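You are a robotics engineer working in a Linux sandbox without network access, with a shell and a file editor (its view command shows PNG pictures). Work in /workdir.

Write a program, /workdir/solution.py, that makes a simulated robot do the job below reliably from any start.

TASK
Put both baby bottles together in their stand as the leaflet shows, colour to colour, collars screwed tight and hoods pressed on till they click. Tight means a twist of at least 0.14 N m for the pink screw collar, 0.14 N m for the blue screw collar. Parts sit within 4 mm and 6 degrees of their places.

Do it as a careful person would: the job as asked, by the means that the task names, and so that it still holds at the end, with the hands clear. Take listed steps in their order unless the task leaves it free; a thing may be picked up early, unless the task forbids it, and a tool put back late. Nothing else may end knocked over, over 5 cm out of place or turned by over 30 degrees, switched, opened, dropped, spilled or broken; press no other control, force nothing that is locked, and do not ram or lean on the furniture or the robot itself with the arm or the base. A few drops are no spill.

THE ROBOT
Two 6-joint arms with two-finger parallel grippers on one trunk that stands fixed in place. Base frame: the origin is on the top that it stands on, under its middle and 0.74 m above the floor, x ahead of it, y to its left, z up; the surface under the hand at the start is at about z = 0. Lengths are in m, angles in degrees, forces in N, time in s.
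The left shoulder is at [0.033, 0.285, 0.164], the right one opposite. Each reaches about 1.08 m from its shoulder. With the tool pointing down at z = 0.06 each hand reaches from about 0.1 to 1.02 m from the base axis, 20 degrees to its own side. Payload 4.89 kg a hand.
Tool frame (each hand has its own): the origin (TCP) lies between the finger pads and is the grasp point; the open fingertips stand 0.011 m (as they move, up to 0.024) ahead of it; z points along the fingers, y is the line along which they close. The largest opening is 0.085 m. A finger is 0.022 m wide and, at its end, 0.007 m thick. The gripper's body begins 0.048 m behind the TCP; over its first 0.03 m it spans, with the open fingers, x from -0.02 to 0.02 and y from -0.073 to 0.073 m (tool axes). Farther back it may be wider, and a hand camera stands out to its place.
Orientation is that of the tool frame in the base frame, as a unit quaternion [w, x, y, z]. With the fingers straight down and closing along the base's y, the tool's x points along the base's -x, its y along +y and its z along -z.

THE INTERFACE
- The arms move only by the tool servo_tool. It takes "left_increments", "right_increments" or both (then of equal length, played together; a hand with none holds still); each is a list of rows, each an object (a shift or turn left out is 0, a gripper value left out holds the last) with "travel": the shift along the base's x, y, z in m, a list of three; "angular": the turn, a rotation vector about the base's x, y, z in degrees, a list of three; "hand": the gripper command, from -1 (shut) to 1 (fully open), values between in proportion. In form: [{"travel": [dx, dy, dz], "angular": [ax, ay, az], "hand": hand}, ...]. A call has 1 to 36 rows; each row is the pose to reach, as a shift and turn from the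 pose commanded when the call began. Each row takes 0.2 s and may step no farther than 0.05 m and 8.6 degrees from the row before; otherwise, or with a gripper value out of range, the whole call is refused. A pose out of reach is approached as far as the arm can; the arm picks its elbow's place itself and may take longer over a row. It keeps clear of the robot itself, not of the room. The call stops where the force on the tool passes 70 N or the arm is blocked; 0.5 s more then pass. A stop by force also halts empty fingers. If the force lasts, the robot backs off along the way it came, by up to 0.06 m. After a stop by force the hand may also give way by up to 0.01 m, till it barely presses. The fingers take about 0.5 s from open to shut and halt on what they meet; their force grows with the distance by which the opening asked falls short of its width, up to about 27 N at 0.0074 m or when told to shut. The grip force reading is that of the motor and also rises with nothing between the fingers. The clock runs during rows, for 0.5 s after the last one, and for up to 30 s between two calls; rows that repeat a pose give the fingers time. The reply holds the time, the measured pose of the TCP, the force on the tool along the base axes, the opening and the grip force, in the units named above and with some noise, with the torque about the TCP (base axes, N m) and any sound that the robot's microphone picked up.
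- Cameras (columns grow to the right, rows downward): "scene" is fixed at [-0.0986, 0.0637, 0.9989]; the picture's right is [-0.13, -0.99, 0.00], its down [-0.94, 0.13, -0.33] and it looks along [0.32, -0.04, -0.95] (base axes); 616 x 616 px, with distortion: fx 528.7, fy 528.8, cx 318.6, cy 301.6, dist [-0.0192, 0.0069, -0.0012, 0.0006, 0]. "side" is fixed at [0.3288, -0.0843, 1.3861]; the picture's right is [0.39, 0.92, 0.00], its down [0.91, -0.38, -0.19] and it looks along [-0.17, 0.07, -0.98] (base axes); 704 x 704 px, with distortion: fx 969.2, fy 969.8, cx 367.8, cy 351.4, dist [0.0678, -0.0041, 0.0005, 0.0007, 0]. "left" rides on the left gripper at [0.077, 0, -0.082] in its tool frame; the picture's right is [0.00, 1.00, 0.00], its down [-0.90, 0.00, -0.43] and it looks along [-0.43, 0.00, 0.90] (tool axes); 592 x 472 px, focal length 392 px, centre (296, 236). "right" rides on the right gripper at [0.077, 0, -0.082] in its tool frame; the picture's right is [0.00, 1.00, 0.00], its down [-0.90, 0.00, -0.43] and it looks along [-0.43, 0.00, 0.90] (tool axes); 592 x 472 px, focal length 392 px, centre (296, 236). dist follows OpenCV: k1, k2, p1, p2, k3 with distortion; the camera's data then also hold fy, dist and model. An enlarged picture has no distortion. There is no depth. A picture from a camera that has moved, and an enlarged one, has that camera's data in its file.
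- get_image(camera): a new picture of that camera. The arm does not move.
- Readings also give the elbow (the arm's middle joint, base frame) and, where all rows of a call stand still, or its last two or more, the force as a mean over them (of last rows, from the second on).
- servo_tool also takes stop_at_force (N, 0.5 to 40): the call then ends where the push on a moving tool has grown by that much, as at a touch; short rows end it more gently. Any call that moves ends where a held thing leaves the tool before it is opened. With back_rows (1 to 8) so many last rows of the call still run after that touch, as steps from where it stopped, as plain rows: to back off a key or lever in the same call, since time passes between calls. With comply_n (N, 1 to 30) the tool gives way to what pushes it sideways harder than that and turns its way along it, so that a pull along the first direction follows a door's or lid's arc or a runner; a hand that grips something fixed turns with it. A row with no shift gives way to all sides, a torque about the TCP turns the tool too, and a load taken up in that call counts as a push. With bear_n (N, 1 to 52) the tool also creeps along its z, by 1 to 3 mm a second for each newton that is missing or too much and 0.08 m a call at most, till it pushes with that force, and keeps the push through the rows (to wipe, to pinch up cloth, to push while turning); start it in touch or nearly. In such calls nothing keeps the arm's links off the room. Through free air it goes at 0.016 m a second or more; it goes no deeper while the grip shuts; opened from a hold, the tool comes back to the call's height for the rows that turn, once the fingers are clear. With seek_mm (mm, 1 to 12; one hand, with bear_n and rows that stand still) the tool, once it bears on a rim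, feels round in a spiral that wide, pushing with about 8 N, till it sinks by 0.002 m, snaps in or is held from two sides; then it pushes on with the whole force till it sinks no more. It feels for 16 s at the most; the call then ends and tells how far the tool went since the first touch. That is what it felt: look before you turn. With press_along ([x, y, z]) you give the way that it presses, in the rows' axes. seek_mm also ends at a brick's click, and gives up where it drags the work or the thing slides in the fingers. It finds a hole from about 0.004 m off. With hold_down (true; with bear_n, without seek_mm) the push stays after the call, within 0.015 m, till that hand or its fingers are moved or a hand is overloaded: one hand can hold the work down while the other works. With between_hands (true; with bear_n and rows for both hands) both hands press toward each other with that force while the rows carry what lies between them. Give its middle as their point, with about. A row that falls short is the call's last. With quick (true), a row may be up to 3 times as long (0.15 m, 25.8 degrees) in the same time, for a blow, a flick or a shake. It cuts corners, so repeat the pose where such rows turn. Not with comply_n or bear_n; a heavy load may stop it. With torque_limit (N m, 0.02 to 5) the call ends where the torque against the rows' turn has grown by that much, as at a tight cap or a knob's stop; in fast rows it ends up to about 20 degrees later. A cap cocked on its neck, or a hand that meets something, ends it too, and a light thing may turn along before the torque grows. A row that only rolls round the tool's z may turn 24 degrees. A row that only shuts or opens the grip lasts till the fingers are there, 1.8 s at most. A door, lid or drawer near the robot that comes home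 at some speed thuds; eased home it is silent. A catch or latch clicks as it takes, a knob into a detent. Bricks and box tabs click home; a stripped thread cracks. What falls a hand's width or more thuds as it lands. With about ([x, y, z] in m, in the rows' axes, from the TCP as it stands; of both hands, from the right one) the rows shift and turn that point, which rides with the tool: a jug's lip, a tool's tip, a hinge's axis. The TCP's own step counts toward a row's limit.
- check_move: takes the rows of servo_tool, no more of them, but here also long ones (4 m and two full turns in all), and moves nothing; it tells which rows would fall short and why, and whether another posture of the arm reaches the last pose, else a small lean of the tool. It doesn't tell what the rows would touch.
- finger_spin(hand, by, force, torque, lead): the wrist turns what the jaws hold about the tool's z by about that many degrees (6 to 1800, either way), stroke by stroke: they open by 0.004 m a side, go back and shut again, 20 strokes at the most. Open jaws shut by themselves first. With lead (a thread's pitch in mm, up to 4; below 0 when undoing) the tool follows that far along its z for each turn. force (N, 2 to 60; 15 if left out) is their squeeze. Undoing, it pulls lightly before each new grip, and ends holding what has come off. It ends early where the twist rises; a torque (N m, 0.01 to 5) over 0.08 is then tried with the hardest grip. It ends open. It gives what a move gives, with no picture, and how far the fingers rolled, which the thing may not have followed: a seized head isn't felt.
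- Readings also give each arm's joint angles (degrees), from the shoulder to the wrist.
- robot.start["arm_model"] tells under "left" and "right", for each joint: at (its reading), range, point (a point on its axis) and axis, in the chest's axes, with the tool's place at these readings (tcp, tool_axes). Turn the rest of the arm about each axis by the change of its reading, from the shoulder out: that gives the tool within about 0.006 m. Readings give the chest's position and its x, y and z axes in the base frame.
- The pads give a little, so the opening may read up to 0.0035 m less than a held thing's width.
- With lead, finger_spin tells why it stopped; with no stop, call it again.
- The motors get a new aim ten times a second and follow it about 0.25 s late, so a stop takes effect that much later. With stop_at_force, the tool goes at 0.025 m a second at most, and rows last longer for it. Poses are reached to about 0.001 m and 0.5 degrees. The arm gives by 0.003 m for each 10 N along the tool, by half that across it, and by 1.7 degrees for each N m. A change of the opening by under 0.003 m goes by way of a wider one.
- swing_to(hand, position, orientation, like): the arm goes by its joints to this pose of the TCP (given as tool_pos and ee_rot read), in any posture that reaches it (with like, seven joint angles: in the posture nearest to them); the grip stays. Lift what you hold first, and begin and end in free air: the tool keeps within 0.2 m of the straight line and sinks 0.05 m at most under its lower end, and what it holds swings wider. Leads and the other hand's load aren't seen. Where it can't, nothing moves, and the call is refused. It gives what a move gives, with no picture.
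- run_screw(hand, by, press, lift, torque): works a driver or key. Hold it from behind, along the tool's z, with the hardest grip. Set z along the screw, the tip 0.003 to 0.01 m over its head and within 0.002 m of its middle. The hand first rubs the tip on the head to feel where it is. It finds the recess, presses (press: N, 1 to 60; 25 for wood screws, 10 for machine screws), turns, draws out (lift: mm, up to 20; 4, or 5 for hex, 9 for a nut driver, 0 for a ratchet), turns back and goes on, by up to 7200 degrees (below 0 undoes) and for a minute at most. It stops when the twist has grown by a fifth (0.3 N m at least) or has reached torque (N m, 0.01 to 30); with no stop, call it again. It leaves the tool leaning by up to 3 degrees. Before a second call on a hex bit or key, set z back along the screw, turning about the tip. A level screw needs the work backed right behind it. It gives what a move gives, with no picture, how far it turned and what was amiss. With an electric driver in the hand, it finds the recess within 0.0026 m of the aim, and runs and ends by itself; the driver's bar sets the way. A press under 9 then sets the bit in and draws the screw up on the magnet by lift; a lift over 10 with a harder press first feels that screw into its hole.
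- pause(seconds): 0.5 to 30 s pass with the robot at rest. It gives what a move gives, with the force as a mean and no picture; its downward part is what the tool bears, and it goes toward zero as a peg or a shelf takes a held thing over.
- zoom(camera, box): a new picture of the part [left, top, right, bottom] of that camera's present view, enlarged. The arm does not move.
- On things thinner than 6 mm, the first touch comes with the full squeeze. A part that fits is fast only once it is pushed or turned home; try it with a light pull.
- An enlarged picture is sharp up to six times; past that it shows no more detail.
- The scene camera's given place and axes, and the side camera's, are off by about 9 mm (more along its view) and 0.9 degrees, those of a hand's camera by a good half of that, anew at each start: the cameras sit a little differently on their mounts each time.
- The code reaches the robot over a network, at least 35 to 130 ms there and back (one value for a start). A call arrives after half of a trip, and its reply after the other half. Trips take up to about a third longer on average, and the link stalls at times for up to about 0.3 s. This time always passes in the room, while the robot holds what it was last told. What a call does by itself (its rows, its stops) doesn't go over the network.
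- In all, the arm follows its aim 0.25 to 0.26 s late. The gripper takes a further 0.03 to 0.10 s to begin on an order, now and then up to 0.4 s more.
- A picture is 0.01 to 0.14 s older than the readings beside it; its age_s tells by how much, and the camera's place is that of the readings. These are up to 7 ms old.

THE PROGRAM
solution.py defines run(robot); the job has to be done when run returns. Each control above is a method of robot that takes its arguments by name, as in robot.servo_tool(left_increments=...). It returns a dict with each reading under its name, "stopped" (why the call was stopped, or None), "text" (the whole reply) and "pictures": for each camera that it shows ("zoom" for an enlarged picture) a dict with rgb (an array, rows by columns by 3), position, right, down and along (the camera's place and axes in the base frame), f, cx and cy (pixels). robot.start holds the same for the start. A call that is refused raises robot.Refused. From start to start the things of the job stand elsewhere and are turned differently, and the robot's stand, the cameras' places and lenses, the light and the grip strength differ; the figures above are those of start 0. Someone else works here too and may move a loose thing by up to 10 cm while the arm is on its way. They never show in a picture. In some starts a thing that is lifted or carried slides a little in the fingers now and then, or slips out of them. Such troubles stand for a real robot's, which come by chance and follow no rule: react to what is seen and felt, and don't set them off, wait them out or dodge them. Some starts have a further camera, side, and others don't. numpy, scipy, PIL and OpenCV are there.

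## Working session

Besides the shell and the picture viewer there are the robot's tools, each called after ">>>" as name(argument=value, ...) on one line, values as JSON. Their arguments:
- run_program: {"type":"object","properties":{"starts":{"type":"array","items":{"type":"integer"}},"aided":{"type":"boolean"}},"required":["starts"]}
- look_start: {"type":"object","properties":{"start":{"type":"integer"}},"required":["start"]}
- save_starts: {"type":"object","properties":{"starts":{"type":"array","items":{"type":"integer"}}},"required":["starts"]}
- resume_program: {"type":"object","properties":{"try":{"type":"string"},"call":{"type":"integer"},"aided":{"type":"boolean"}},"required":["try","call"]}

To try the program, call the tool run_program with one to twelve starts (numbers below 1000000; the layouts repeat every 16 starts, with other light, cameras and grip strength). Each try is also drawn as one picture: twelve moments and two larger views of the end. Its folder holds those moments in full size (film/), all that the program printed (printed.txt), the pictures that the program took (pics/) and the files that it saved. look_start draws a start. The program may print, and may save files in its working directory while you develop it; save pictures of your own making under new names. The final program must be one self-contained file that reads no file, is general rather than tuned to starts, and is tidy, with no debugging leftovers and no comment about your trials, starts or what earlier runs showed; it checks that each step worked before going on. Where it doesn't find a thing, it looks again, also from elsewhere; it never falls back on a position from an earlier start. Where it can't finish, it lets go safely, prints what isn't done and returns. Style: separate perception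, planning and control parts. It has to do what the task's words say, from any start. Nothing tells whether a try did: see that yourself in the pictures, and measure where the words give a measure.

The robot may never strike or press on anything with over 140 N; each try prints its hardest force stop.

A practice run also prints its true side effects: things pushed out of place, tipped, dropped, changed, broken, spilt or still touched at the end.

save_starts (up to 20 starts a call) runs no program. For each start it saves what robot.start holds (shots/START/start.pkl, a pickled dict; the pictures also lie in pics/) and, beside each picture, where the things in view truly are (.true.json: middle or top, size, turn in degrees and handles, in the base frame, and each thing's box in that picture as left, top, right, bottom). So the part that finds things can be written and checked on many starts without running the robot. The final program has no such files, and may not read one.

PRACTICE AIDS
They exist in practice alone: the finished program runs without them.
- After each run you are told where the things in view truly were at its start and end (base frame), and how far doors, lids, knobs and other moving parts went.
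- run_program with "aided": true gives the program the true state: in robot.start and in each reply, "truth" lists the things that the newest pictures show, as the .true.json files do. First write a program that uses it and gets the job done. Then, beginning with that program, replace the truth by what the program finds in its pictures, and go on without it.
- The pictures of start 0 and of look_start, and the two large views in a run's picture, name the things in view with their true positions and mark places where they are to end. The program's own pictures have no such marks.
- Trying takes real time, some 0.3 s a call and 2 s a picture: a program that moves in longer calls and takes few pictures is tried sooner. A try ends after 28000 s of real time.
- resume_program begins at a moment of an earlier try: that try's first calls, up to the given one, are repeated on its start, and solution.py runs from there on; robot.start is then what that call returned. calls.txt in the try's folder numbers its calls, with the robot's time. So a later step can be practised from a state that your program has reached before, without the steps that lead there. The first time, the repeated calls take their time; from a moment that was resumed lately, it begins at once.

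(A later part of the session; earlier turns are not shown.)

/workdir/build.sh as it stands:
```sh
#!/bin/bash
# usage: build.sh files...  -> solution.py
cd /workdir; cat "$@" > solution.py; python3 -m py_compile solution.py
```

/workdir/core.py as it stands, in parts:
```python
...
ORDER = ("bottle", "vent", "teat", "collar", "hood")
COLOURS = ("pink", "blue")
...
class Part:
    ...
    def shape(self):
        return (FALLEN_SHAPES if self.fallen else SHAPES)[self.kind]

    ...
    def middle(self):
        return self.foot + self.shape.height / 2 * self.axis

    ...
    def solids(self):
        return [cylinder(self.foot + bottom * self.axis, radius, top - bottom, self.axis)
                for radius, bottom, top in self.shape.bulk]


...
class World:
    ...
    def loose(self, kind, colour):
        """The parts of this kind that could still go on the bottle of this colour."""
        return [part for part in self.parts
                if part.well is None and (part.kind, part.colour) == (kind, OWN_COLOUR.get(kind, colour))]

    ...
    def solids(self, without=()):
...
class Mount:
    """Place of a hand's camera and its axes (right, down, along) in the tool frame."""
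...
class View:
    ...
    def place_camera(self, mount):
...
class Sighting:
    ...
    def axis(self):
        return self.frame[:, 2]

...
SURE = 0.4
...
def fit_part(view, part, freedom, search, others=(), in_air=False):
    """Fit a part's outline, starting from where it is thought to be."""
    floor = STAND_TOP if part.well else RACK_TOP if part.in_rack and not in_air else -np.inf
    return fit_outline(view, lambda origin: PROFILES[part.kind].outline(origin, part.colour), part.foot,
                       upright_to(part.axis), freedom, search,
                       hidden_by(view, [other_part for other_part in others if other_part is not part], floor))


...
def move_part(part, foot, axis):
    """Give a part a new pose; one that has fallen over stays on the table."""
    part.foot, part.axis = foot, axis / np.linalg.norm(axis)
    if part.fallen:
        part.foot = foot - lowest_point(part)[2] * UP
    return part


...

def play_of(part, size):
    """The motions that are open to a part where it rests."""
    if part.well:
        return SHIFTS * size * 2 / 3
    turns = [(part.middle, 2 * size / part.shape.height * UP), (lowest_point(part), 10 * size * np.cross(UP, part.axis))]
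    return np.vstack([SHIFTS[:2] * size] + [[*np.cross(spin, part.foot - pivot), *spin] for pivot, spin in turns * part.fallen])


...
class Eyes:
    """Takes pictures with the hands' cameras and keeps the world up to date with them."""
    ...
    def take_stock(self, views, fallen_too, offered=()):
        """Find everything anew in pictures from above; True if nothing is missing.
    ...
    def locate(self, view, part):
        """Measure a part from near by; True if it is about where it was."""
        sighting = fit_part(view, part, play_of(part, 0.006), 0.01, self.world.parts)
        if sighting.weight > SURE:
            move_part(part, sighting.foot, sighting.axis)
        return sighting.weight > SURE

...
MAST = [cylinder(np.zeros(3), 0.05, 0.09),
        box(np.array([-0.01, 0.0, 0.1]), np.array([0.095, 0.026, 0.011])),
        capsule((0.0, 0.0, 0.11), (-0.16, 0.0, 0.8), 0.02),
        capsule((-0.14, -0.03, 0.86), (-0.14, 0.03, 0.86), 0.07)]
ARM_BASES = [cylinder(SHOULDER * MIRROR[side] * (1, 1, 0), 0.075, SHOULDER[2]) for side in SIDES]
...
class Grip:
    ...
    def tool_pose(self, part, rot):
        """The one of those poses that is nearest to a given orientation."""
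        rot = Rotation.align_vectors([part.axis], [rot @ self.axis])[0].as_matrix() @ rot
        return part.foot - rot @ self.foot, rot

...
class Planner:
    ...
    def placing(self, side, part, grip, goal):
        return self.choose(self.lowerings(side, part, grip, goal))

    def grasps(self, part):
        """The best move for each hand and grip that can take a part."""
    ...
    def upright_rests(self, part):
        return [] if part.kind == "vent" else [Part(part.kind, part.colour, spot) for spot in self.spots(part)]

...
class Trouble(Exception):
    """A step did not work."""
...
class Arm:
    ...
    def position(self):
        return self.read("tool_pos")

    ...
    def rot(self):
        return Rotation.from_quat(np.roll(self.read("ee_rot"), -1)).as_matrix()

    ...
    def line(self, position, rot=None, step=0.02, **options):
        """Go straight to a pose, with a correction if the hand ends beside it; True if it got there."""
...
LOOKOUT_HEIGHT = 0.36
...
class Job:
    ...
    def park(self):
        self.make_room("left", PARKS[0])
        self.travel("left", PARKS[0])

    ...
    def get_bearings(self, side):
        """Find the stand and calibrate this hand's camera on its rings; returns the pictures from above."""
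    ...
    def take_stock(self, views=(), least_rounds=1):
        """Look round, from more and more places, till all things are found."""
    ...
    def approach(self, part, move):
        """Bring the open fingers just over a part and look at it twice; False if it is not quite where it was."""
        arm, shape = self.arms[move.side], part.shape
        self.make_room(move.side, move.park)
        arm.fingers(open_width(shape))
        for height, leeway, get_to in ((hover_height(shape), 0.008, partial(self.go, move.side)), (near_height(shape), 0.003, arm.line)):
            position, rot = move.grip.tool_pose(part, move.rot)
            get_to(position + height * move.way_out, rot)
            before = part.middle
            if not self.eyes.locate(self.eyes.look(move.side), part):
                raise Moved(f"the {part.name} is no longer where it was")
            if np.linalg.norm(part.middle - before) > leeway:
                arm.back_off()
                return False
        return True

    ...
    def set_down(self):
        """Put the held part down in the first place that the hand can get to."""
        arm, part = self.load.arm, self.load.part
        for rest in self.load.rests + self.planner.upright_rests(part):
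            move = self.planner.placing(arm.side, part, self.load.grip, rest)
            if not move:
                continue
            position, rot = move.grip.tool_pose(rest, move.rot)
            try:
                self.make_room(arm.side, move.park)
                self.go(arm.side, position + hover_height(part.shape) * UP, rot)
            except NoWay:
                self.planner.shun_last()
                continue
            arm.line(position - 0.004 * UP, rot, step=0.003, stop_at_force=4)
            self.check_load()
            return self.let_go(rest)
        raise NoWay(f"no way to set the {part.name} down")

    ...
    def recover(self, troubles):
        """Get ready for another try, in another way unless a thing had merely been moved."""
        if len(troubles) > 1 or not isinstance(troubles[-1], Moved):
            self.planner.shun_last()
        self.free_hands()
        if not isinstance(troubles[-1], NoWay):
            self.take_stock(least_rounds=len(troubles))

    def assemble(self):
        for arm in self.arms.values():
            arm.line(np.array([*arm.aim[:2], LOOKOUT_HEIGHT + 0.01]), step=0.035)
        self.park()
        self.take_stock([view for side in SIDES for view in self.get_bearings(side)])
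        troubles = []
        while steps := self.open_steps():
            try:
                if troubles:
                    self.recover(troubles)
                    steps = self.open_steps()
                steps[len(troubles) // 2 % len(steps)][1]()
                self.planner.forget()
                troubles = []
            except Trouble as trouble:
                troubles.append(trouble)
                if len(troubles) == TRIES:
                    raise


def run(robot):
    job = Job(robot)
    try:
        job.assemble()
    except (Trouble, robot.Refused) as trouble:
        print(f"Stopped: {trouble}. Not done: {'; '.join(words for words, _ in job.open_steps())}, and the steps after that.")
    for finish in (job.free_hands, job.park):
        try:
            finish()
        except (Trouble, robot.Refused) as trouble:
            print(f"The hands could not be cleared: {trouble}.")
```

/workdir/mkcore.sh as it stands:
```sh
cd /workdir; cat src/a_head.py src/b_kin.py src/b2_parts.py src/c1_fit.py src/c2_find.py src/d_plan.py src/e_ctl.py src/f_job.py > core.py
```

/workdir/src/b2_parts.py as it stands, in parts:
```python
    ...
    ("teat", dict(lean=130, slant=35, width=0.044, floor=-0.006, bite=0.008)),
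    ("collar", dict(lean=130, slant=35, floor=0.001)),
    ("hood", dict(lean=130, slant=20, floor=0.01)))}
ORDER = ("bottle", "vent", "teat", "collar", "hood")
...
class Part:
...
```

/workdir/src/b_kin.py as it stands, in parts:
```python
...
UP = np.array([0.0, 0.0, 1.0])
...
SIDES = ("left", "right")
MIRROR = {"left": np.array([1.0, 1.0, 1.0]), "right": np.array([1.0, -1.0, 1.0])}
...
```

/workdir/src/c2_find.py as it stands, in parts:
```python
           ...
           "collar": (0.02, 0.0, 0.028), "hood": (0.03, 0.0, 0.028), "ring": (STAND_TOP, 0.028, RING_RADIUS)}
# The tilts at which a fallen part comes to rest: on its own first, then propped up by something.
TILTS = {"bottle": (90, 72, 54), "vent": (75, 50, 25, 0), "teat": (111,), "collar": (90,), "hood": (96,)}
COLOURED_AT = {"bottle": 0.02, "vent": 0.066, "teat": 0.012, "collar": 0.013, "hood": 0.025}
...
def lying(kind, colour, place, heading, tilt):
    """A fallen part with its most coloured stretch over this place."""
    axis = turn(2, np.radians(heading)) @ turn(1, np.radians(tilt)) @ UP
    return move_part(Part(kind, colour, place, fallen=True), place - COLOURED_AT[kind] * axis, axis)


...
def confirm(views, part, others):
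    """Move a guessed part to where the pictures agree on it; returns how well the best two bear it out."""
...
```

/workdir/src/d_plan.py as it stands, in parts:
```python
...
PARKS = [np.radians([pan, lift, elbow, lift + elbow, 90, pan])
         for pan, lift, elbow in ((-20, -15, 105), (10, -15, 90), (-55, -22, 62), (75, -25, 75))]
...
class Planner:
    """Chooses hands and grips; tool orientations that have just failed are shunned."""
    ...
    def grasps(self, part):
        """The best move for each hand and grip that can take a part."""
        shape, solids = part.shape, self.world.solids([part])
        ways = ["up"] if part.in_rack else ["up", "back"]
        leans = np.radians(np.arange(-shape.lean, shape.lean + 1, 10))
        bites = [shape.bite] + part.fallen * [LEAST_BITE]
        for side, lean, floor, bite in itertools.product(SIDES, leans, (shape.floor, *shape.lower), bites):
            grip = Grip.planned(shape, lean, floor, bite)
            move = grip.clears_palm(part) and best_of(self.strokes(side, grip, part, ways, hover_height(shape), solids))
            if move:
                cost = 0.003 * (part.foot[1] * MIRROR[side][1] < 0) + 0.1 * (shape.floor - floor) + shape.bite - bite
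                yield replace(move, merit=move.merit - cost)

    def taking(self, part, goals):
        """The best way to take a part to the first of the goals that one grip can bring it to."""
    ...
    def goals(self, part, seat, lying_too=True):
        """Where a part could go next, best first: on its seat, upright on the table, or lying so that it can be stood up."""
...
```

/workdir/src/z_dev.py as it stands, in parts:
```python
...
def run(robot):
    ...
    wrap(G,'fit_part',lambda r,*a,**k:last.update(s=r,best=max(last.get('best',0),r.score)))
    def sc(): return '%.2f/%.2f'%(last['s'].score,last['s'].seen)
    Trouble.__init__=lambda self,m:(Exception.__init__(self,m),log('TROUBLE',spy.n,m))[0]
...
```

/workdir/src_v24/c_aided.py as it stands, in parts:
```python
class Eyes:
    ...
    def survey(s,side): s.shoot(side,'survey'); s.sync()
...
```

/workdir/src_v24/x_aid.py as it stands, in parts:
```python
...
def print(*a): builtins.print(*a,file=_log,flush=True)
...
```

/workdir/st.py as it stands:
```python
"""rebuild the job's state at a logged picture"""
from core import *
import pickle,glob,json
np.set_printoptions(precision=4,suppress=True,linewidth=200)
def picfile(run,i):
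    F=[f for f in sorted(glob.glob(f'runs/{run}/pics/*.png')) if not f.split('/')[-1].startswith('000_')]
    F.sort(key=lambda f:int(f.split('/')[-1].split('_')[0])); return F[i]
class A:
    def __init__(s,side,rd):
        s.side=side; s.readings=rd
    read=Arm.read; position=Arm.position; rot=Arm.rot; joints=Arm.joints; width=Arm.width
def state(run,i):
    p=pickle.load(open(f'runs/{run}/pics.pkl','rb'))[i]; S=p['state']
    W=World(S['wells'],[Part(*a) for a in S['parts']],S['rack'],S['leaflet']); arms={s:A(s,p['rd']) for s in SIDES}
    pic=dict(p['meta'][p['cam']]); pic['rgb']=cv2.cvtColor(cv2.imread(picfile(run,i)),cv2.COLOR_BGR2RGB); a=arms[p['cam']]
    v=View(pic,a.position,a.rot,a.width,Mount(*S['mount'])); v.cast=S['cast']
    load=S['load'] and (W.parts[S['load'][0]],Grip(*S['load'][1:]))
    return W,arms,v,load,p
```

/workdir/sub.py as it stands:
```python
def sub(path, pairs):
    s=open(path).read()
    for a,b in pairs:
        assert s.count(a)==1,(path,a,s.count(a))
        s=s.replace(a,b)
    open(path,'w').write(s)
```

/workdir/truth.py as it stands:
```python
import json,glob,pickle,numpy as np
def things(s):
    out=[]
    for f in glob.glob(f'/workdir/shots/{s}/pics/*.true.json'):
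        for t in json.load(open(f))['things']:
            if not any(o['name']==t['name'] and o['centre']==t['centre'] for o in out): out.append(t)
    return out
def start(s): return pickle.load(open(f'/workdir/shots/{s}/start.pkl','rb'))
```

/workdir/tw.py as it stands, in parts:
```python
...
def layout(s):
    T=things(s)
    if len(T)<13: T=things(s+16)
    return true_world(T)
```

```bash
cd /workdir; sed -n '/^ 34[0-9]/,/^ 543/p' runs/029_start84/log.txt | cut -c1-190; echo; sed -n '/^ 61[0-9]/,$p' runs/029_start75/log.txt | cut -c1-190 | uniq -f3 | head -60
```

```text
 344.3    hand 58 0.99 [ 0.1 -0.   0.2] err [-0.5  0.8  0.3] tilt 0.4(0) w 54.5
 351.7   # 198 heard: thud / stopped in row 14 (right hand): the held thing left the tool; the commanded pose is now the measured one
 351.7   JUMP 198 blue screw collar [0.061, -0.26, 0.09] -> [0.063, -0.177, 0.013] tilt 180 hand dist 0.25
 351.7 TROUBLE 198 the blue collar slipped out of the fingers
 384.0 stock True 6 [] 10
 384.0 TAKE 218 blue collar [  63.  -176.8   13. ] right to blue [152.  -61.5] lean -10 tool 10 merit 18.9
 397.8    locate 67 blue collar True 0.48/1.00 [  65.3 -173.5    0. ] err [2.3 3.5 0. ] tilt 0.0(180)
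 399.1    locate 68 blue collar True 0.44/1.00 [  66.3 -174.     0. ] err [3.3 3.  0. ] tilt 0.0(180)
 405.4    hand 69 0.60 [ 1.2  0.  -3.2] err [-0.3  3.2  2.6] tilt 5.5(179) w 55.7
 408.3    hand 70 0.88 [ 3.8 -0.3 -3. ] err [-0.8  0.1  6.2] tilt 0.6(175) w 55.7
 408.3    target 0.84/0.35 [0.1 0.3]
 410.2    hand 71 0.90 [ 0.2 -0.  -0.2] err [ 0.1 -0.1  6.1] tilt 0.8(175) w 55.7
 410.2    target 0.85/1.00 [-0.3  0.1]
 418.8    lower 4 [ 0.5  0.7 16.4] True [ 0.6  0.8 -0.4]
 421.4    hand 72 0.88 [-0.1  0.   0.1] err [-0.2 -0.2  6.1] tilt 0.6(176) w 55.7
 424.9    lower 4 [-0.2  0.6 16.5] True [ 0.1 -0.8  0.7]
 427.4    hand 73 0.90 [ 0.1  0.  -0.1] err [0.1 0.4 6.5] tilt 0.6(176) w 55.7
 430.8    lower 4 [ 1.1  0.1 16.2] True [-0.1 -0.8  0.9]
 433.3    hand 74 0.87 [-0. -0.  0.] err [ 0.2 -0.1  6.1] tilt 1.0(176) w 55.7
 435.5    lower 4 [-1.5 -0.6 16.5] True [-0.1 -0.3  0.4]
 438.1    hand 75 0.89 [ 0.1 -0.  -0.1] err [-0.5 -0.   6.5] tilt 1.1(176) w 55.7
 441.7    lower 4 [-0.3  1.6 16.2] True [-0.1 -0.4  0.1]
 444.2    hand 76 0.89 [-0.  0.  0.] err [-0.2  0.4  6.2] tilt 1.2(176) w 55.7
 447.7    lower 4 [-0.2 -0.9 16.3] True [ 0.8 -0.3  0.3]
 450.3    hand 77 0.89 [-0.  0. -0.] err [-0.4 -0.   6.3] tilt 1.0(176) w 55.7
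 452.8   home False [ 0.2 -0.  87.7] 
 453.8    hand 78 0.86 [ 0.1 -0.1 -0. ] err [0.1 0.1 6.4] tilt 0.8(176) w 55.7
 453.8    target 0.93/0.61 [-1.1 -0.8]
 461.6    lower 4 [-0.2 -0.  16.3] True [ 0.4  0.1 -0.4]
 464.2    hand 79 0.86 [-0.   0.1 -0. ] err [-0.7 -0.1  6.4] tilt 0.2(177) w 55.7
 467.6    lower 4 [ 0.4  0.7 16.3] True [-0.2  0.2 -0.3]
 470.2    hand 80 0.91 [-0.1  0.   0.1] err [-0.5 -0.5  6.1] tilt 0.1(177) w 55.7
 473.7    lower 4 [ 1.4 -0.2 16.1] True [-0.3 -0.1  0.5]
 476.2    hand 81 0.88 [-0.1 -0.   0.1] err [-0.4 -0.3  5.9] tilt 0.4(177) w 55.7
 479.7    lower 4 [-0.3  0.8 16.3] True [-0.1  0.1  1. ]
 482.3    hand 82 0.87 [ 0.1  0.  -0.1] err [-0.5  0.2  6.2] tilt 0.4(177) w 55.7
 485.8    lower 4 [-0.1  1.4 16.3] True [0.7 0.4 1.5]
 488.4    hand 83 0.91 [-0.  -0.   0.1] err [0.1 0.2 6.1] tilt 0.4(177) w 55.7
 491.7    lower 4 [-0.1 -0.6 16.5] True [-0.3 -0.1  0. ]
 494.3    hand 84 0.90 [ 0.1  0.  -0.1] err [-0.6  0.1  6.4] tilt 0.8(177) w 55.7
 497.7   home False [ 0.1  0.7 88.9] 
 499.4    hand 85 0.90 [ 0.  -0.1  0. ] err [-0.5 -0.5  6. ] tilt 0.6(177) w 55.7
 499.4    target 0.93/0.66 [-0.2 -1.3]
 507.2    lower 4 [ 0.2 -0.1 15.6] True [-0.6  0.7  0.4]
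 509.8    hand 86 0.91 [-0.2  0.1  0.1] err [-0.6 -0.5  6.5] tilt 0.2(178) w 55.7
 511.9    lower 4 [-0.1 -0.2 15.9] True [0.4 0.9 1.4]
 514.5    hand 87 0.90 [-0. -0.  0.] err [0.2 0.4 6.6] tilt 0.4(178) w 55.7
 518.0    lower 4 [ 1.4 -0.4 15.8] True [ 0.5 -0.2  0.6]
 520.6    hand 88 0.92 [ 0.  0. -0.] err [0.1 0.2 6.5] tilt 0.6(178) w 55.7
 524.1    lower 4 [-1.1  0.2 15.7] True [-0.7  0.7  0. ]
 526.6    hand 89 0.91 [ 0. -0. -0.] err [-0.8 -0.2  6.5] tilt 0.5(178) w 55.7
 528.9    lower 4 [ 0.6  0.9 15.9] True [ 0.6 -0.5 -0.1]
 531.5    hand 90 0.90 [-0.1 -0.   0.1] err [0.  0.6 5.5] tilt 0.5(178) w 55.7
 534.9    lower 4 [-0.5 -1.  15.5] True [-0.1  0.   0.8]
 537.5    hand 91 0.88 [ 0.  0. -0.] err [0.1 0.6 6.2] tilt 0.6(178) w 55.7
 540.0   home False [ 0.5 -0.3 87.9] 
 540.0 TROUBLE 327 the blue collar does not go home
 541.1 TROUBLE 330 no way to set the blue collar down
 542.3 TROUBLE 333 no way to set the blue collar down
 543.6 TROUBLE 336 no way to set the blue collar down
```

```bash
cd /workdir; awk '$1>590' runs/029_start75/log.txt | cut -c1-190 | uniq | head -70
```

```text
 594.4    roll 720 True 1 [ 0.01  0.03 -0.01] [-0.9  1.2  1.1]
 597.1    locate 57 blue collar True 0.86/0.93 [196.1 -76.3 120. ] err [-0.9  0.7  1. ] tilt 0.0(0)
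 600.1 TAKE 329 pink hood [ 170.4 -363.1   25.5] left to pink [152.9  30.8] lean 20 tool 20 merit 9.1
 624.8    locate 58 pink hood True 0.91/1.00 [ 170.2 -363.3    0. ] err [ 0.2 -0.3 -0.5] tilt 0.0(0)
 626.0    locate 59 pink hood True 0.91/1.00 [ 170.6 -362.9    0. ] err [ 0.6  0.1 -0.5] tilt 0.0(0)
 633.7    hand 60 0.95 [-0.1 -0.2  1.1] err [0.9 0.  0.3] tilt 0.2(0) w 54.7
 633.7 TROUBLE 341 no clear path for the left arm
 633.7 TROUBLE 341 the pink hood and its place cannot be made out
 679.4    lower 4 [ -24.5 -289.7 -123.8] True [-0.4  0.6  0.4]
 683.3 TROUBLE 350 no clear path for the right arm
 720.3 stock True 6 [] 10
 720.3 TAKE 367 pink hood [ 171.1 -365.    25.5] left to pink [152.9  30.8] lean 20 tool 20 merit 9.1
 759.0    locate 69 pink hood True 0.90/1.00 [ 170.9 -364.2    0. ] err [-0.1 -0.2 -0.5] tilt 0.0(0)
 760.2    locate 70 pink hood True 0.90/1.00 [ 171.1 -364.5    0. ] err [ 0.1 -0.5 -0.5] tilt 0.0(0)
 768.0    hand 71 0.92 [-0.1 -0.2  0.2] err [ 0.9  0.4 -0.1] tilt 0.4(0) w 53.2
 768.0 TROUBLE 380 no clear path for the left arm
 768.0 TROUBLE 380 the pink hood and its place cannot be made out
 810.5    lower 4 [ -24.6 -292.3 -124.6] True [ 0.4 -0.7  1. ]
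 814.5 TROUBLE 388 no clear path for the right arm
 829.7   JUMP 389 blue bottle hood [0.245, -0.336, 0.026] -> [0.252, -0.415, 0.026] tilt 0 hand dist 0.45
 887.9 stock True 12 [] 10
 887.9 TAKE 421 blue hood [ 252.2 -415.2   25.5] right to blue [196.5 -76.7] lean -20 tool 20 merit 16.3
 909.3    locate 86 blue hood True 0.95/1.00 [ 252.3 -415.1    0. ] err [ 0.3 -0.1 -0.5] tilt 0.0(0)
 910.5    locate 87 blue hood True 0.96/1.00 [ 252.3 -415.2    0. ] err [ 0.3 -0.2 -0.5] tilt 0.0(0)
 918.9    hand 88 1.00 [-0.8 -0.1  0.9] err [-0.   0.1 -0.7] tilt 0.6(0) w 53.2
 922.5    hand 89 0.91 [ 0.  -0.  -0.1] err [-0.5 -0.2 -0.3] tilt 0.4(0) w 53.2
 922.5    target 0.65/0.63 [0.9 0.1]
 924.4    hand 90 0.90 [ 0.  -0.   0.1] err [0.6 0.4 0.7] tilt 0.3(0) w 53.2
 924.4    target 0.82/0.81 [ 0.8 -0.6]
 932.9    lower 4 [ 0.5 -0.4  3.7] True [ 0.2  0.1 -0.1]
 934.8   # 439 heard: snap
 934.8    lower 14 [0.6 0.4 0.1] True [0.  0.5 0.7]
 934.8   home True [0.6 0.4 0.1] snap
 938.1    locate 91 blue hood True 0.73/1.00 [197.4 -76.8 140.2] err [ 0.4  0.2 -0.3] tilt 0.0(0)
 938.1 TAKE 442 pink hood [ 170.9 -366.3   25.5] right to pink [152.9  30.8] lean 30 tool 30 merit 11.9
 948.5    locate 92 pink hood True 0.84/1.00 [ 169.7 -366.3    0. ] err [-1.3 -0.3 -0.5] tilt 0.0(0)
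 949.7    locate 93 pink hood True 0.80/1.00 [ 169.6 -366.2    0. ] err [-1.4 -0.2 -0.5] tilt 0.0(0)
 957.4    hand 94 0.93 [ 0.2  0.1 -1. ] err [ 0.1 -0.2  0.3] tilt 0.7(1) w 55.0
 966.3    hand 95 0.76 [0.1 0.1 0.3] err [-0.2  0.  -0.3] tilt 0.6(0) w 55.0
 966.3    target 0.90/0.84 [ 0.3 -0.5]
 975.2   # 459 heard: snap
 975.2    lower 4 [0.3 0.  0.4] True [-0.2 -0.4  0. ]
 975.2   home True [0.3 0.  0.4] snap
 978.1    locate 96 pink hood True 0.91/0.82 [152.5  31.  140.4] err [ 0.5  0.  -0.1] tilt 0.0(0)
 985.9 real 1865.548316001892 cpu 285.773254969
```

```bash
cd /workdir; grep -B6 -A8 "TROUBLE" runs/029_start81/log.txt | cut -c1-190; echo; grep -B22 -A12 "home False" runs/029_start86/log.txt | cut -c1-190;  grep -B5 -A5 "robot's body" runs/029_start86/log.txt | cut -c1-190
```

```text
 278.3    lower 4 [ 0.  -0.3  0.8] True [ 0.  -0.4  1.3]
 278.3   home True [ 0.  -0.3  0.8] 
 281.1    locate 44 pink collar True 0.91/1.00 [186.9 -14.6 127.6] err [-0.1  0.4  0.6] tilt 0.0(0)
 281.1 TAKE 161 blue collar [   6.  -125.5   13. ] right to blue [ 129.6 -116.6] lean -0 tool 0 merit 17.6
 292.5    locate 45 blue collar True 0.92/1.00 [   5.8 -125.7    0. ] err [-0.2 -0.7  0. ] tilt 0.0(0)
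 294.8    locate 46 blue collar False 0.06/1.00 [   5.8 -125.7    0. ] err [ 2.8 57.3  0. ] tilt 0.0(0)
 294.8 TROUBLE 168 the blue collar is no longer where it was
 336.4 stock True 6 [] 10
 336.4 TAKE 191 blue collar [   3.3 -182.9   13. ] right to blue [ 129.6 -116.6] lean -10 tool 10 merit 17.2
 351.0    locate 55 blue collar True 0.95/1.00 [   2.8 -183.2    0. ] err [-0.2 -0.2  0. ] tilt 0.0(0)
 352.2    locate 56 blue collar True 0.93/1.00 [   2.8 -183.4    0. ] err [-0.2 -0.4  0. ] tilt 0.0(0)
 358.7    hand 57 0.96 [-0.4  0.3  0.5] err [-0.3 -0.1 -0.5] tilt 0.9(0) w 56.3
 361.7    hand 58 0.93 [ 0.2 -0.1 -0.3] err [-0.2  0.2 -0. ] tilt 0.2(1) w 56.3
 361.7    target 0.89/0.66 [-1.1  0.2]
 371.2    lower 4 [ 0.  -0.5  0.3] True [-0.1 -0.4  1.4]

 131.5    lower 4 [-0.1  0.8  3.7] True [ 0.2 -1.3  0.1]
 131.5    hand 20 0.48 [-0.3  0.1  0.3] err [ 0.6 -0.5 -0.6] tilt 0.5(1) w 57.4
 134.9    lower 4 [-0.2  0.6 -0.4] True [0.1 0.5 0.4]
 134.9   home True [-0.2  0.6 -0.4] 
 138.0    locate 21 blue bottle True 0.62/0.74 [ 168.8 -114.3    9.1] err [-0.2 -0.3 -0.9] tilt 0.0(0)
 138.0 TAKE 75 green vent [318.7 132.4  58. ] left to pink [187.3  -0.4] lean -0 tool 0 merit 17.7
 143.7    locate 22 green vent True 0.98/1.00 [318.3 132.6  16. ] err [0.3 0.6 0. ] tilt 0.0(0)
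 145.6    locate 23 green vent True 0.94/0.77 [318.  132.5  16. ] err [0.  0.5 0. ] tilt 0.0(0)
 154.1    hand 24 0.94 [ 0.3 -0.2  0.5] err [-0.4  0.  -0.8] tilt 0.5(0) w 16.4
 156.3    hand 25 0.95 [ 0.3 -0.4 -0.3] err [-1.   0.6  0. ] tilt 0.7(1) w 16.4
 156.3    target 0.97/0.60 [-0.6  0.3]
 166.1    lower 4 [0.6 0.2 1.7] True [ 0.6 -0.5  0.8]
 166.1   home True [0.6 0.2 1.7] 
 169.2    locate 26 green vent True 0.94/1.00 [187.8   0.   64.8] err [-0.2  0.   0.8] tilt 0.0(0)
 169.2 TAKE 95 green vent [302.7 206.6  58. ] left to blue [ 169.1 -115. ] lean -0 tool 0 merit 17.7
 174.5    locate 27 green vent True 0.97/0.96 [302.9 207.   16. ] err [-0.1  0.   0. ] tilt 0.0(0)
 176.3    locate 28 green vent True 0.95/0.76 [303.1 207.   16. ] err [ 0.1 -0.   0. ] tilt 0.0(0)
 182.8    hand 29 0.95 [ 0.3 -0.1  0.4] err [0.  0.1 0.1] tilt 0.1(0) w 16.5
 186.1    hand 30 0.98 [ 0.2 -0.4 -0.5] err [-0.5 -0.4 -0.1] tilt 0.6(0) w 16.7
 186.1    target 0.95/0.60 [-0.3 -0.7]
 196.7    lower 4 [ 2.7 -0.6  6.5] True [-0.3 -0.3  1.4]
 196.7    hand 31 0.83 [-2.   0.7  0.7] err [ 1.1 -0.7 -0.3] tilt 1.1(1) w 16.7
 199.7   home False [ -1.2  -0.6 102.8] 
 200.8    hand 32 0.94 [ 1.8 -0.6 -0.7] err [-0.8 -0.  -0.1] tilt 1.2(2) w 16.7
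 200.8    target 0.93/0.60 [ 0.  -0.3]
 210.7    lower 4 [-1.5 -0.6  0.3] True [-0.6 -0.1  1.2]
 210.7   home True [-1.5 -0.6  0.3] 
 213.8    locate 33 green vent True 0.96/1.00 [ 167.2 -115.5   65.6] err [-0.8  0.5  1.6] tilt 0.0(0)
 213.8 TAKE 121 yellow teat [210.3 275.9  23.5] left to pink [187.3  -0.4] lean -10 tool 10 merit 18.0
 220.8    locate 34 yellow teat True 0.71/1.00 [210.5 276.2   0. ] err [ 0.5  0.2 -0.5] tilt 0.0(0)
 222.3    locate 35 yellow teat True 0.71/1.00 [210.1 276.2   0. ] err [ 0.1  0.2 -0.5] tilt 0.0(0)
 228.7    hand 36 0.73 [-0.5  0.5  0.1] err [ 0.3  0.6 -0.4] tilt 0.2(1) w 12.3
 232.0    hand 37 0.93 [-0.1  0.   0.1] err [-0.4  0.6 -0.1] tilt 0.6(1) w 12.3
 232.0    target 0.89/0.62 [-0.4  0.4]
 238.3    lower 4 [ 0.7  0.3 -1.5] True [ 0.3 -0.6  0.2]
 336.5    target 0.77/0.59 [0.9 1.5]
 346.1    lower 4 [-0.4 -1.5  0.6] True [0.1 0.1 1.4]
 346.1   home True [-0.4 -1.5  0.6] 
 349.0    locate 54 blue collar True 0.89/0.90 [ 169.2 -115.7  127.6] err [ 0.2 -0.7  0.6] tilt 0.0(0)
 349.0 SCREW 199 pink left [0.1897 0.0007 0.0615] [-0.7849 -0.366  -0.5   ] [ 50. -10.] merit 11.1
 363.9   # 203 left hand out of reach, approached as far as the arm can: row 3 (row 3: the arm would meet the robot's body; short by 0.004 m and 0.0 degrees)
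 376.2    locate 55 pink collar True 0.91/1.00 [187.7   0.1 128. ] err [-0.3  0.1  1. ] tilt 0.0(0)
 383.1    locate 56 pink collar True 0.91/1.00 [186.8   0.2 128.1] err [-0.2  0.2  1.1] tilt 0.0(0)
 472.9    roll 700 True 5 [-0.02  0.   -0.14] [0.  1.8 0.8]
 481.7    roll 718 True 1 [-0.04 -0.03  0.01] [ 0.3 -0.5  0.9]
 486.8    roll 719 True 1 [-0.15 -0.02  0.08] [-2.1  1.3  2.7]
```

```bash
cd /workdir; cat > t6.py <<'E'
from tw import *
import time
np.set_printoptions(precision=3,suppress=True,linewidth=200)
for s in range(16):
    W=layout(s); PL=Planner(W,{a:type('A',(),dict(joints=PARKS[0])) for a in SIDES}); out=[]
    for q in W.parts: q.foot[2]=q.shape.rests
    for k in ORDER:
        for c in COLOURS:
            seat=W.seat(k,c); p=min(W.loose(k,c),key=lambda p:np.linalg.norm(p.foot-seat.foot))
            m=PL.taking(p,PL.goals(p,seat)); across=-p.foot[1]*MIRROR[m.side][1]
            if across>0 or m.merit<0.008 or not m.goal.well: out.append(f'{c[0]}{k}:{m.side[0]} across {across:.2f} merit {1000*m.merit:.0f} {m.goal.well}')
            p.foot=seat.foot; p.well=c
    print(s,out)
E
python3 t6.py; cat tw.py | head -30
```

```text
0 []
1 []
2 ['phood:l across 0.23 merit 12 pink']
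3 []
4 []
5 []
6 []
7 []
8 []
9 []
10 []
11 ['phood:l across 0.36 merit 9 pink']
12 []
13 []
14 []
15 []
from core import *
from truth import *
def true_world(T):
    W=World()
    for t in T:
        n=t['name']; c=np.array(t['centre'],float); y=np.radians(t['yaw'])
        if n=='bottle stand':
            d=np.array([np.cos(y),np.sin(y),0])*0.058; c[2]=0; W.wells={'pink':c-d,'blue':c+d}
        elif n=='leaflet':
            y+=np.pi/2; W.leaflet=np.array([c[0]-0.0965*np.cos(y),c[1]-0.0965*np.sin(y),y])
        elif n=='draining rack': W.rack=np.array([c[0],c[1],y])
        else:
            kind={'baby':'bottle','vent':'vent','teat':'teat','collar':'collar','hood':'hood'}
            k=next(v for a,v in kind.items() if a in n)
            col=n.split()[0] if k!='teat' else 'yellow'
            W.parts.append(Part(k,col,np.array([c[0],c[1],t['foot_top_z'][0]])))
    return W
def layout(s):
    T=things(s)
    if len(T)<13: T=things(s+16)
    return true_world(T)
```

```bash
cd /workdir; python3 - <<'E'
from sub import sub
sub('src/d_plan.py',[
('''                cost = 0.003 * (part.foot[1] * MIRROR[side][1] < 0) + 0.1 * (shape.floor - floor) + shape.bite - bite
''','''                across = -part.foot[1] * MIRROR[side][1]
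                cost = (across > 0) * (0.003 + 0.15 * across ** 2) + 0.1 * (shape.floor - floor) + shape.bite - bite
''')])
E
sh mkcore.sh; sed -i 's/m.merit<0.008/m.merit<0.010/; s/merit {1000\*m.merit:.0f}/merit {1000*m.merit:.0f} lean {np.degrees(np.arccos(-m.grip.axis[2])):.0f}/' t6.py; python3 t6.py
```

```text
0 []
1 []
2 ['phood:r across -0.23 merit 9 lean 20 pink']
3 []
4 []
5 []
6 []
7 []
8 []
9 []
10 []
11 ['phood:r across -0.36 merit 5 lean 30 pink']
12 []
13 []
14 []
15 []
```

```bash
cd /workdir; python3 - <<'E'
from sub import sub
sub('src/c2_find.py',[('''"collar": (90,), "hood": (96,)}''','''"collar": (90, 180), "hood": (96, 180)}'''),
('''# The tilts at which a fallen part comes to rest: on its own first, then propped up by something.''','''# The tilts at which a fallen part comes to rest: on its side first, then propped up by something or upside down.''')])
sub('src/b2_parts.py',[('''("collar", dict(lean=130,''','''("collar", dict(lean=140,'''),('''("hood", dict(lean=130,''','''("hood", dict(lean=140,''')])
E
sh mkcore.sh; cat > t7.py <<'E'
from st import *
import sys,time
def surveys(run):
    P=pickle.load(open(f'runs/{run}/pics.pkl','rb')); groups=[]; prev=None
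    for i,p in enumerate(P):
        if p['tag']=='survey':
            if prev!=i-1: groups.append([])
            groups[-1].append(i); prev=i
    return P,groups
def survey_views(run,g,P):
    last={s:[p for p in P if p['cam']==s][-1]['state'] for s in SIDES}; V=[]
    for i in g:
        W,arms,v,load,p=state(run,i); S=last[p['cam']]; v.place_camera(Mount(*S['mount'])); v.cast=S['cast']
        if v.position[2]>0.3: V.append(v)
    return W,V
if __name__=='__main__':
  for run in sys.argv[1:]:
    P,G=surveys(run)
    for g in G:
        W,V=survey_views(run,g,P); T=P[g[-1]]['truth']; out=[]
        for t in T:
            k=next((k for k in('collar','hood') if k in t['name']),None)
            if not k or t['centre'][2]>0.05: continue
            c=t['name'].split()[0]; xy=np.array([*t['centre'][:2],0])+0.002
            up=Part(k,c,xy*(1,1,0)); dn=lying(k,c,xy,0,180)
            out.append(f"{c[0]}{k}({t['tilt']}) {confirm(V,up,[]):.2f}/{confirm(V,dn,[]):.2f}")
        print(run,len(V),*out,flush=True)
E
for s in 84 75 76 77 81 86; do python3 t7.py 029_start$s & done; wait
```

```text
029_start75 6 pcollar(0) 0.90/0.89 phood(0) 0.97/0.43 bcollar(0) 0.97/0.87 bhood(0) 0.82/0.50
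029_start86 6 pcollar(0) 0.94/0.87 phood(0) 0.99/0.68 bcollar(0) 0.98/0.69 bhood(0) 0.89/0.47
029_start81 6 pcollar(0) 0.91/0.88 phood(0) 0.95/0.67 bcollar(0) 0.95/0.77 bhood(0) 0.72/0.23
029_start75 6 phood(0) 0.96/0.46 bhood(0) 0.90/0.52
029_start84 6 pcollar(0) 0.94/0.90 phood(0) 0.97/0.49 bcollar(0) 0.95/0.73 bhood(0) 0.91/0.46
029_start76 6 pcollar(0) 0.93/0.75 phood(0) 0.99/0.69 bcollar(0) 0.95/0.86 bhood(0) 0.87/0.47
029_start77 6 pcollar(0) 0.93/0.88 phood(0) 0.98/0.67 bcollar(0) 0.99/0.92 bhood(0) 0.78/0.35
029_start81 6 phood(0) 0.94/0.64 bcollar(0) 0.96/0.73 bhood(0) 0.74/0.36
029_start75 12 phood(0) 0.98/0.67 bhood(0) 0.74/0.51
029_start84 6 pcollar(0) 0.93/0.91 phood(0) 0.99/0.38 bcollar(0) 0.94/0.85 bhood(0) 0.91/0.44
029_start84 6 phood(0) 0.98/0.37 bcollar(180) 0.73/0.97 bhood(0) 0.92/0.46
```

```bash
cd /workdir; cat > t8.py <<'E'
from st import *
import sys
for run in sys.argv[1:]:
    P=pickle.load(open(f'runs/{run}/pics.pkl','rb')); out=[]
    for i,p in enumerate(P):
        if p['tag']!='survey' and 'approach' in p['tag']:
            W,arms,v,load,_=state(run,i)
            q=min((q for q in W.parts if not q.well),key=lambda q:np.linalg.norm(np.cross(q.middle-v.position,v.rot[:,2]+UP*-1)))
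            if q.kind!='collar': continue
            f=replace(q,foot=q.foot+q.shape.height*q.axis,axis=-q.axis)
            a,b=(fit_part(v,x,play_of(x,0.006),0.01,[o for o in W.parts if o is not q]).weight for x in(q,f))
            out.append('%.2f/%.2f'%(a,b)+'*'*q.fallen)
    print(run,*out)
E
python3 t8.py $(ls runs | grep -E "^029") 028_start21 028_start26
```

```text
029_start75 0.88/0.60 0.86/0.49 0.92/0.63 0.92/0.51
029_start76 0.91/0.55 0.88/0.48 0.86/0.49 0.91/0.39
029_start77 0.88/0.59 0.90/0.49 0.94/0.54 0.91/0.47
029_start78 0.95/0.51 0.90/0.42 0.91/0.59 0.90/0.49
029_start79 0.92/0.61 0.92/0.47 0.98/0.65 0.97/0.50
029_start80 0.83/0.51 0.86/0.48 0.93/0.60 0.94/0.51
029_start81 0.93/0.59 0.88/0.49 0.92/0.52 0.06/0.06 0.95/0.57 0.93/0.49
029_start82 0.93/0.52 0.88/0.44 0.95/0.53 0.86/0.44
029_start83 0.91/0.48 0.85/0.47 0.98/0.62 0.94/0.50
029_start84 0.92/0.59 0.91/0.48 0.93/0.51 0.94/0.48 0.48/0.88 0.44/0.85
029_start85 0.78/0.62 0.85/0.51 0.99/0.59 0.93/0.50
029_start86 0.90/0.57 0.90/0.42 0.95/0.55 0.91/0.48
028_start21 0.93/0.62 0.86/0.56 0.96/0.75* 0.96/0.71* 0.86/0.55 0.87/0.46
028_start26 0.88/0.55 0.85/0.50 0.93/0.74* 0.92/0.76* 0.89/0.52 0.86/0.44
```

```bash
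cd /workdir; python3 - <<'E'
from sub import sub
sub('src/c2_find.py',[
('''def play_of(part, size):''','''def turned_over(part):
    return replace(part, foot=part.foot + part.shape.height * part.axis, axis=-part.axis, fallen=part.axis[2] > -0.99)


def play_of(part, size):'''),
('''        """Measure a part from near by; True if it is about where it was."""
        sighting = fit_part(view, part, play_of(part, 0.006), 0.01, self.world.parts)
        if sighting.weight > SURE:
            move_part(part, sighting.foot, sighting.axis)
''','''        """Measure a part from near by, and which way up a loose collar is; True if it is about where it was."""
        others = [other_part for other_part in self.world.parts if other_part is not part]
        guesses = [part, turned_over(part)] if part.kind == "collar" and not part.well else [part]
        sighting, guess = max(((fit_part(view, guess, play_of(guess, 0.006), 0.01, others), guess) for guess in guesses),
                              key=lambda pair: pair[0].weight + 0.1 * (pair[1] is part))
        if sighting.weight > SURE:
            part.fallen = guess.fallen
            move_part(part, sighting.foot, sighting.axis)
''')])
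sub('src/f_job.py',[
('''            before = part.middle
''','''            before = replace(part)
'''),
('''            if np.linalg.norm(part.middle - before) > leeway:''','''            if np.linalg.norm(part.middle - before.middle) > leeway or part.axis @ before.axis < 0:'''),
('''        """Put the held part down in the first place that the hand can get to."""
        arm, part = self.load.arm, self.load.part
        for rest in self.load.rests + self.planner.upright_rests(part):
            move = self.planner.placing(arm.side, part, self.load.grip, rest)
            if not move:
                continue
            position, rot = move.grip.tool_pose(rest, move.rot)
''','''        """Put the held part down in the first place that the hand can get to, a little high if the fingers stick out."""
        arm, part = self.load.arm, self.load.part
        for high, rest in itertools.product((0.0, 0.01), self.load.rests + self.planner.upright_rests(part)):
            move = self.planner.placing(arm.side, part, self.load.grip, replace(rest, foot=rest.foot + high * UP))
            if not move:
                continue
            position, rot = move.grip.tool_pose(move.goal, move.rot)
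'''),
('''    def assemble(self):
        for arm in self.arms.values():
            arm.line(np.array([*arm.aim[:2], LOOKOUT_HEIGHT + 0.01]), step=0.035)
        self.park()
        self.take_stock([view for side in SIDES for view in self.get_bearings(side)])
        troubles = []
''','''    def survey(self):
        for arm in self.arms.values():
            arm.line(np.array([*arm.aim[:2], LOOKOUT_HEIGHT + 0.01]), step=0.035)
        self.park()
        self.take_stock([view for side in SIDES for view in self.get_bearings(side)])

    def assemble(self):
        troubles = []
'''),
('''        job.assemble()
''','''        job.survey()
        job.assemble()
'''),
])
E
cat > mkres.py <<'E'
"""usage: mkres.py RUN CALL [mountsrun] -> src/x15.py : resume wrapper with the state logged before that call"""
import sys,pickle,base64
from core import *
run,n=sys.argv[1],int(sys.argv[2])
P=[p for p in pickle.load(open(f'runs/{run}/pics.pkl','rb')) if p['state'] and p['n']<=n]
S=P[-1]['state']; M={s:[p for p in P if p['cam']==s][-1]['state'] for s in SIDES}
parts=[a for i,a in enumerate(S['parts']) if not(S['load'] and S['load'][0]==i)]
D=dict(m={s:([x.tolist() for x in M[s]['mount']],M[s]['cast'].tolist()) for s in SIDES},wells={c:w.tolist() for c,w in S['wells'].items()},rack=S['rack'].tolist(),leaflet=S['leaflet'].tolist(),parts=[(k,c,f.tolist(),a.tolist(),w,bool(fl)) for k,c,f,a,w,fl in parts])
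open('src/x15.py','w').write(f'''
_D={D!r}
def _eyes(E,robot,arms,world):
    E.robot,E.arms,E.world=robot,arms,world
    E.mounts={{s:Mount(*map(np.array,_D['m'][s][0])) for s in SIDES}}; E.casts={{s:np.array(_D['m'][s][1]) for s in SIDES}}
Eyes.__init__=_eyes
def _survey(J):
    W=J.world; W.wells={{c:np.array(w) for c,w in _D['wells'].items()}}; W.rack=np.array(_D['rack']); W.leaflet=np.array(_D['leaflet'])
    W.parts=[Part(k,c,np.array(f),np.array(a),w,fl) for k,c,f,a,w,fl in _D['parts']]
    J.tight={{p.well for p in W.parts if p.kind=='collar' and p.well and p.foot[2]<0.123}}; J.clicked={{p.well for p in W.parts if p.kind=='hood' and p.well}}
    J.recover([Trouble('resumed')])
Job.survey=_survey
''')
E
sh mkcore.sh; python3 mkres.py 029_start84 198; ./build.sh core.py src/z_dev.py src/x15.py; sed -n 195,203p runs/029_start84/calls.txt | cut -c1-150; cat > t9.py <<'E'
from feas6 import *
rng=np.random.default_rng(1)
for k in('collar','hood'):
    R=[]; t=time.time()
    for s in range(16):
        W,PL,p,c,hit=state(s,k,rng); q=lying(k,c,p.middle*(1,1,0),0,180); p.foot,p.axis=q.foot,q.axis
        if p.middle[0]<-0.12 or min(f(p.middle) for f in W.solids([p])+MAST+ARM_BASES)<0.028: continue
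        m=PL.taking(p,PL.goals(p,W.seat(k,c)))
        R.append((f"{m.side[0]}{'S' if m.goal.well else 'L' if m.goal.fallen else 'U'}{np.degrees(np.arccos(-m.grip.axis[2])):.0f}/{np.degrees(np.arccos(-m.rot[2,2])):.0f}" if m else f'NONE{len(list(PL.grasps(p)))}{p.middle[:2].round(2)}')+'*'*hit)
    print(k,*R,'%.1fs'%((time.time()-t)/16),flush=True)
E
python3 t9.py
```

```text
195 344.3 s servo_tool
196 344.3 s get_image
197 348.2 s servo_tool
198 351.7 s servo_tool
199 351.8 s get_image
200 351.9 s get_image
201 353.0 s servo_tool
202 354.2 s servo_tool
203 355.2 s servo_tool
collar rL140/40 lL130/50* lL130/50 rL130/50* lL130/50 rL140/40* rL140/40 lL140/40 rL140/40* lL130/50 rL140/40* rL140/40* 10.4s
hood lL140/40 NONE0[ 0.11 -0.2 ]* lL130/50 rL140/40* lL140/40 lL140/40 lL140/40 rL140/40* rL130/50 rL140/40* lL140/40 rL140/40* lL110/70 rL140/40 rL130/50 rL140/40* 11.5s
```

>>> resume_program(try="029_start84", call=198, aided=true)

```text
start 84: the program ran to its end; ended at 415 s after 23 calls; force stops 0; side effects: none; picture: runs/030_start84/film.png
truly, at the start (base frame, m): bottle stand middle [0.165, -0.005, 0.018], turned -103.0 degrees; pink baby bottle middle [0.174, -0.209, 0.061], turned -52.0 degrees; green vent tube middle [0.244, 0.323, 0.058], turned -66.0 degrees; bottle teat middle [0.034, 0.301, 0.024], turned -123.0 degrees; blue baby bottle middle [0.149, 0.177, 0.061], turned -99.0 degrees; green vent tube middle [0.275, 0.254, 0.058], turned -66.0 degrees; bottle teat middle [0.15, 0.309, 0.024], turned -108.0 degrees; pink screw collar middle [0.031, 0.158, 0.013], turned -97.0 degrees; pink bottle hood middle [0.172, -0.332, 0.026], turned -72.0 degrees; blue screw collar middle [0.061, -0.259, 0.013], turned -116.0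 degrees; blue bottle hood middle [0.296, -0.31, 0.026], turned -93.0 degrees; leaflet middle [0.474, -0.153, 0.133], turned -84.0 degrees; draining rack middle [0.26, 0.288, 0.039], turned -66.0 degrees
truly, at the end (base frame, m): bottle stand middle [0.165, -0.005, 0.018], turned -103.0 degrees; pink baby bottle middle [0.179, 0.051, 0.071], turned 27.0 degrees; green vent tube middle [0.153, -0.063, 0.106], turned 165.0 degrees; bottle teat middle [0.152, -0.062, 0.158], turned 75.0 degrees; blue baby bottle middle [0.152, -0.063, 0.071], turned -109.0 degrees; green vent tube middle [0.179, 0.051, 0.106], turned -105.0 degrees; bottle teat middle [0.18, 0.052, 0.158], turned -59.0 degrees; pink screw collar middle [0.179, 0.051, 0.14], turned -76.0 degrees; pink bottle hood middle [0.172, -0.332, 0.026], turned -72.0 degrees; blue screw collar middle [0.063, -0.177, 0.013], turned 152.0 degrees; blue bottle hood middle [0.296, -0.31, 0.026], turned -93.0 degrees; draining rack middle [0.26, 0.288, 0.039], turned -66.0 degrees; leaflet middle [0.474, -0.153, 0.133], turned -84.0 degrees
FAILED TypeError("can't multiply sequence by non-int of type 'numpy.bool'")
```

```bash
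cd /workdir; python3 - <<'E'
from sub import sub
sub('src/c2_find.py',[("fallen=part.axis[2] > -0.99)","fallen=bool(part.axis[2] > -0.99))")])
E
grep -n "fallen \*\|\* part.fallen\|fallen_too \*" src/*.py; sh mkcore.sh; ./build.sh core.py src/z_dev.py src/x15.py; cat runs/030_start84/log.txt | cut -c1-200 | head
```

```text
src/c2_find.py:188:    return np.vstack([SHIFTS[:2] * size] + [[*np.cross(spin, part.foot - pivot), *spin] for pivot, spin in turns * part.fallen])
src/c2_find.py:229:    guessers = [(standing_guesses, 1.0)] + fallen_too * [(fallen_guesses, 0.85)]
src/d_plan.py:352:        bites = [shape.bite] + part.fallen * [LEAST_BITE]
   0.0 TROUBLE 0 resumed
 383.9 stock True 6 [('blue collar*', 'err [0.5 0.3 0.2] tilt 180.0(180)')] 10
 383.9 TAKE 20 blue collar* [  63.5 -176.7   13.2] right to lying [ 100. -220.] lean 130 tool 50 merit 6.3
 414.9 FAILED  guesses),
                      ~~~^^^^^^^^^^^^^^^^^^^^^^^^^^^^^^^^^^^^^^^^^^^^^^^^^^^^^^^^^^^^^^^^^^^^^^^^^^^^^^^^^^^^^^^^^^^^
                          key=lambda pair: pair[0].weight + 0.1 * (pair[1] is part))
                          ^^^^^^^^^^^^^^^^^^^^^^^^^^^^^^^^^^^^^^^^^^^^^^^^^^^^^^^^^^
  File "solution.py", line 852, in <genexpr>
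    sighting, guess = max(((fit_part(view, guess, play_of(guess, 0.006), 0.01, others), guess) for guess in guesses),
                                                  ~~~~~~~^^^^^^^^^^^^^^
```

>>> resume_program(try="029_start84", call=198, aided=true)

```text
start 84: the program ran to its end; ended at 1897 s after 597 calls; force stops 0; side effects: none; picture: runs/031_start84/film.png
truly, at the start (base frame, m): bottle stand middle [0.165, -0.005, 0.018], turned -103.0 degrees; pink baby bottle middle [0.174, -0.209, 0.061], turned -52.0 degrees; green vent tube middle [0.244, 0.323, 0.058], turned -66.0 degrees; bottle teat middle [0.034, 0.301, 0.024], turned -123.0 degrees; blue baby bottle middle [0.149, 0.177, 0.061], turned -99.0 degrees; green vent tube middle [0.275, 0.254, 0.058], turned -66.0 degrees; bottle teat middle [0.15, 0.309, 0.024], turned -108.0 degrees; pink screw collar middle [0.031, 0.158, 0.013], turned -97.0 degrees; pink bottle hood middle [0.172, -0.332, 0.026], turned -72.0 degrees; blue screw collar middle [0.061, -0.259, 0.013], turned -116.0 degrees; blue bottle hood middle [0.296, -0.31, 0.026], turned -93.0 degrees; leaflet middle [0.474, -0.153, 0.133], turned -84.0 degrees; draining rack middle [0.26, 0.288, 0.039], turned -66.0 degrees
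truly, at the end (base frame, m): bottle stand middle [0.165, -0.005, 0.018], turned -103.0 degrees; pink baby bottle middle [0.179, 0.051, 0.071], turned 27.0 degrees; bottle teat middle [0.152, -0.063, 0.158], turned 76.0 degrees; blue baby bottle middle [0.152, -0.062, 0.071], turned -109.0 degrees; bottle teat middle [0.18, 0.052, 0.158], turned -59.0 degrees; pink screw collar middle [0.179, 0.051, 0.14], turned -76.0 degrees; pink bottle hood middle [0.172, -0.332, 0.026], turned -72.0 degrees; blue screw collar middle [0.152, -0.062, 0.14], turned 49.0 degrees; blue bottle hood middle [0.296, -0.31, 0.026], turned -93.0 degrees; leaflet middle [0.474, -0.153, 0.133], turned -84.0 degrees; draining rack middle [0.26, 0.288, 0.039], turned -66.0 degrees
Stopped: no collar for the blue bottle is in sight. Not done: put the collar in its place on the blue side, and the steps after that.
```

```bash
cd /workdir; cut -c1-200 runs/031_start84/log.txt | head -70
```

```text
   0.0 TROUBLE 0 resumed
 356.6   JUMP 4 blue screw collar [0.158, -0.053, 0.229] -> [0.152, -0.062, 0.14] tilt 0 hand dist 0.10
 386.7 stock False 6 [] 9
 424.3 stock False 12 [] 9
 480.7 stock False 18 [] 9
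 547.8 stock False 26 [] 9
 547.8 TROUBLE 74 no collar for the blue bottle is in sight
 611.0 stock False 6 [] 9
 647.1 stock False 12 [] 9
 707.5 stock False 18 [] 9
 772.5 stock False 26 [] 9
 772.5 TROUBLE 148 no collar for the blue bottle is in sight
 863.2 stock False 12 [] 9
 923.6 stock False 18 [] 9
 991.5 stock False 26 [] 9
 991.5 TROUBLE 222 no collar for the blue bottle is in sight
1121.6 stock False 18 [] 9
1186.1 stock False 26 [] 9
1186.1 TROUBLE 296 no collar for the blue bottle is in sight
1354.4 stock False 26 [] 9
1354.4 TROUBLE 370 no collar for the blue bottle is in sight
1522.9 stock False 26 [] 9
1522.9 TROUBLE 444 no collar for the blue bottle is in sight
1691.1 stock False 26 [] 9
1691.1 TROUBLE 518 no collar for the blue bottle is in sight
1859.4 stock False 26 [] 9
1859.4 TROUBLE 592 no collar for the blue bottle is in sight
1896.8 real 2387.347418308258 cpu 456.718965302
```

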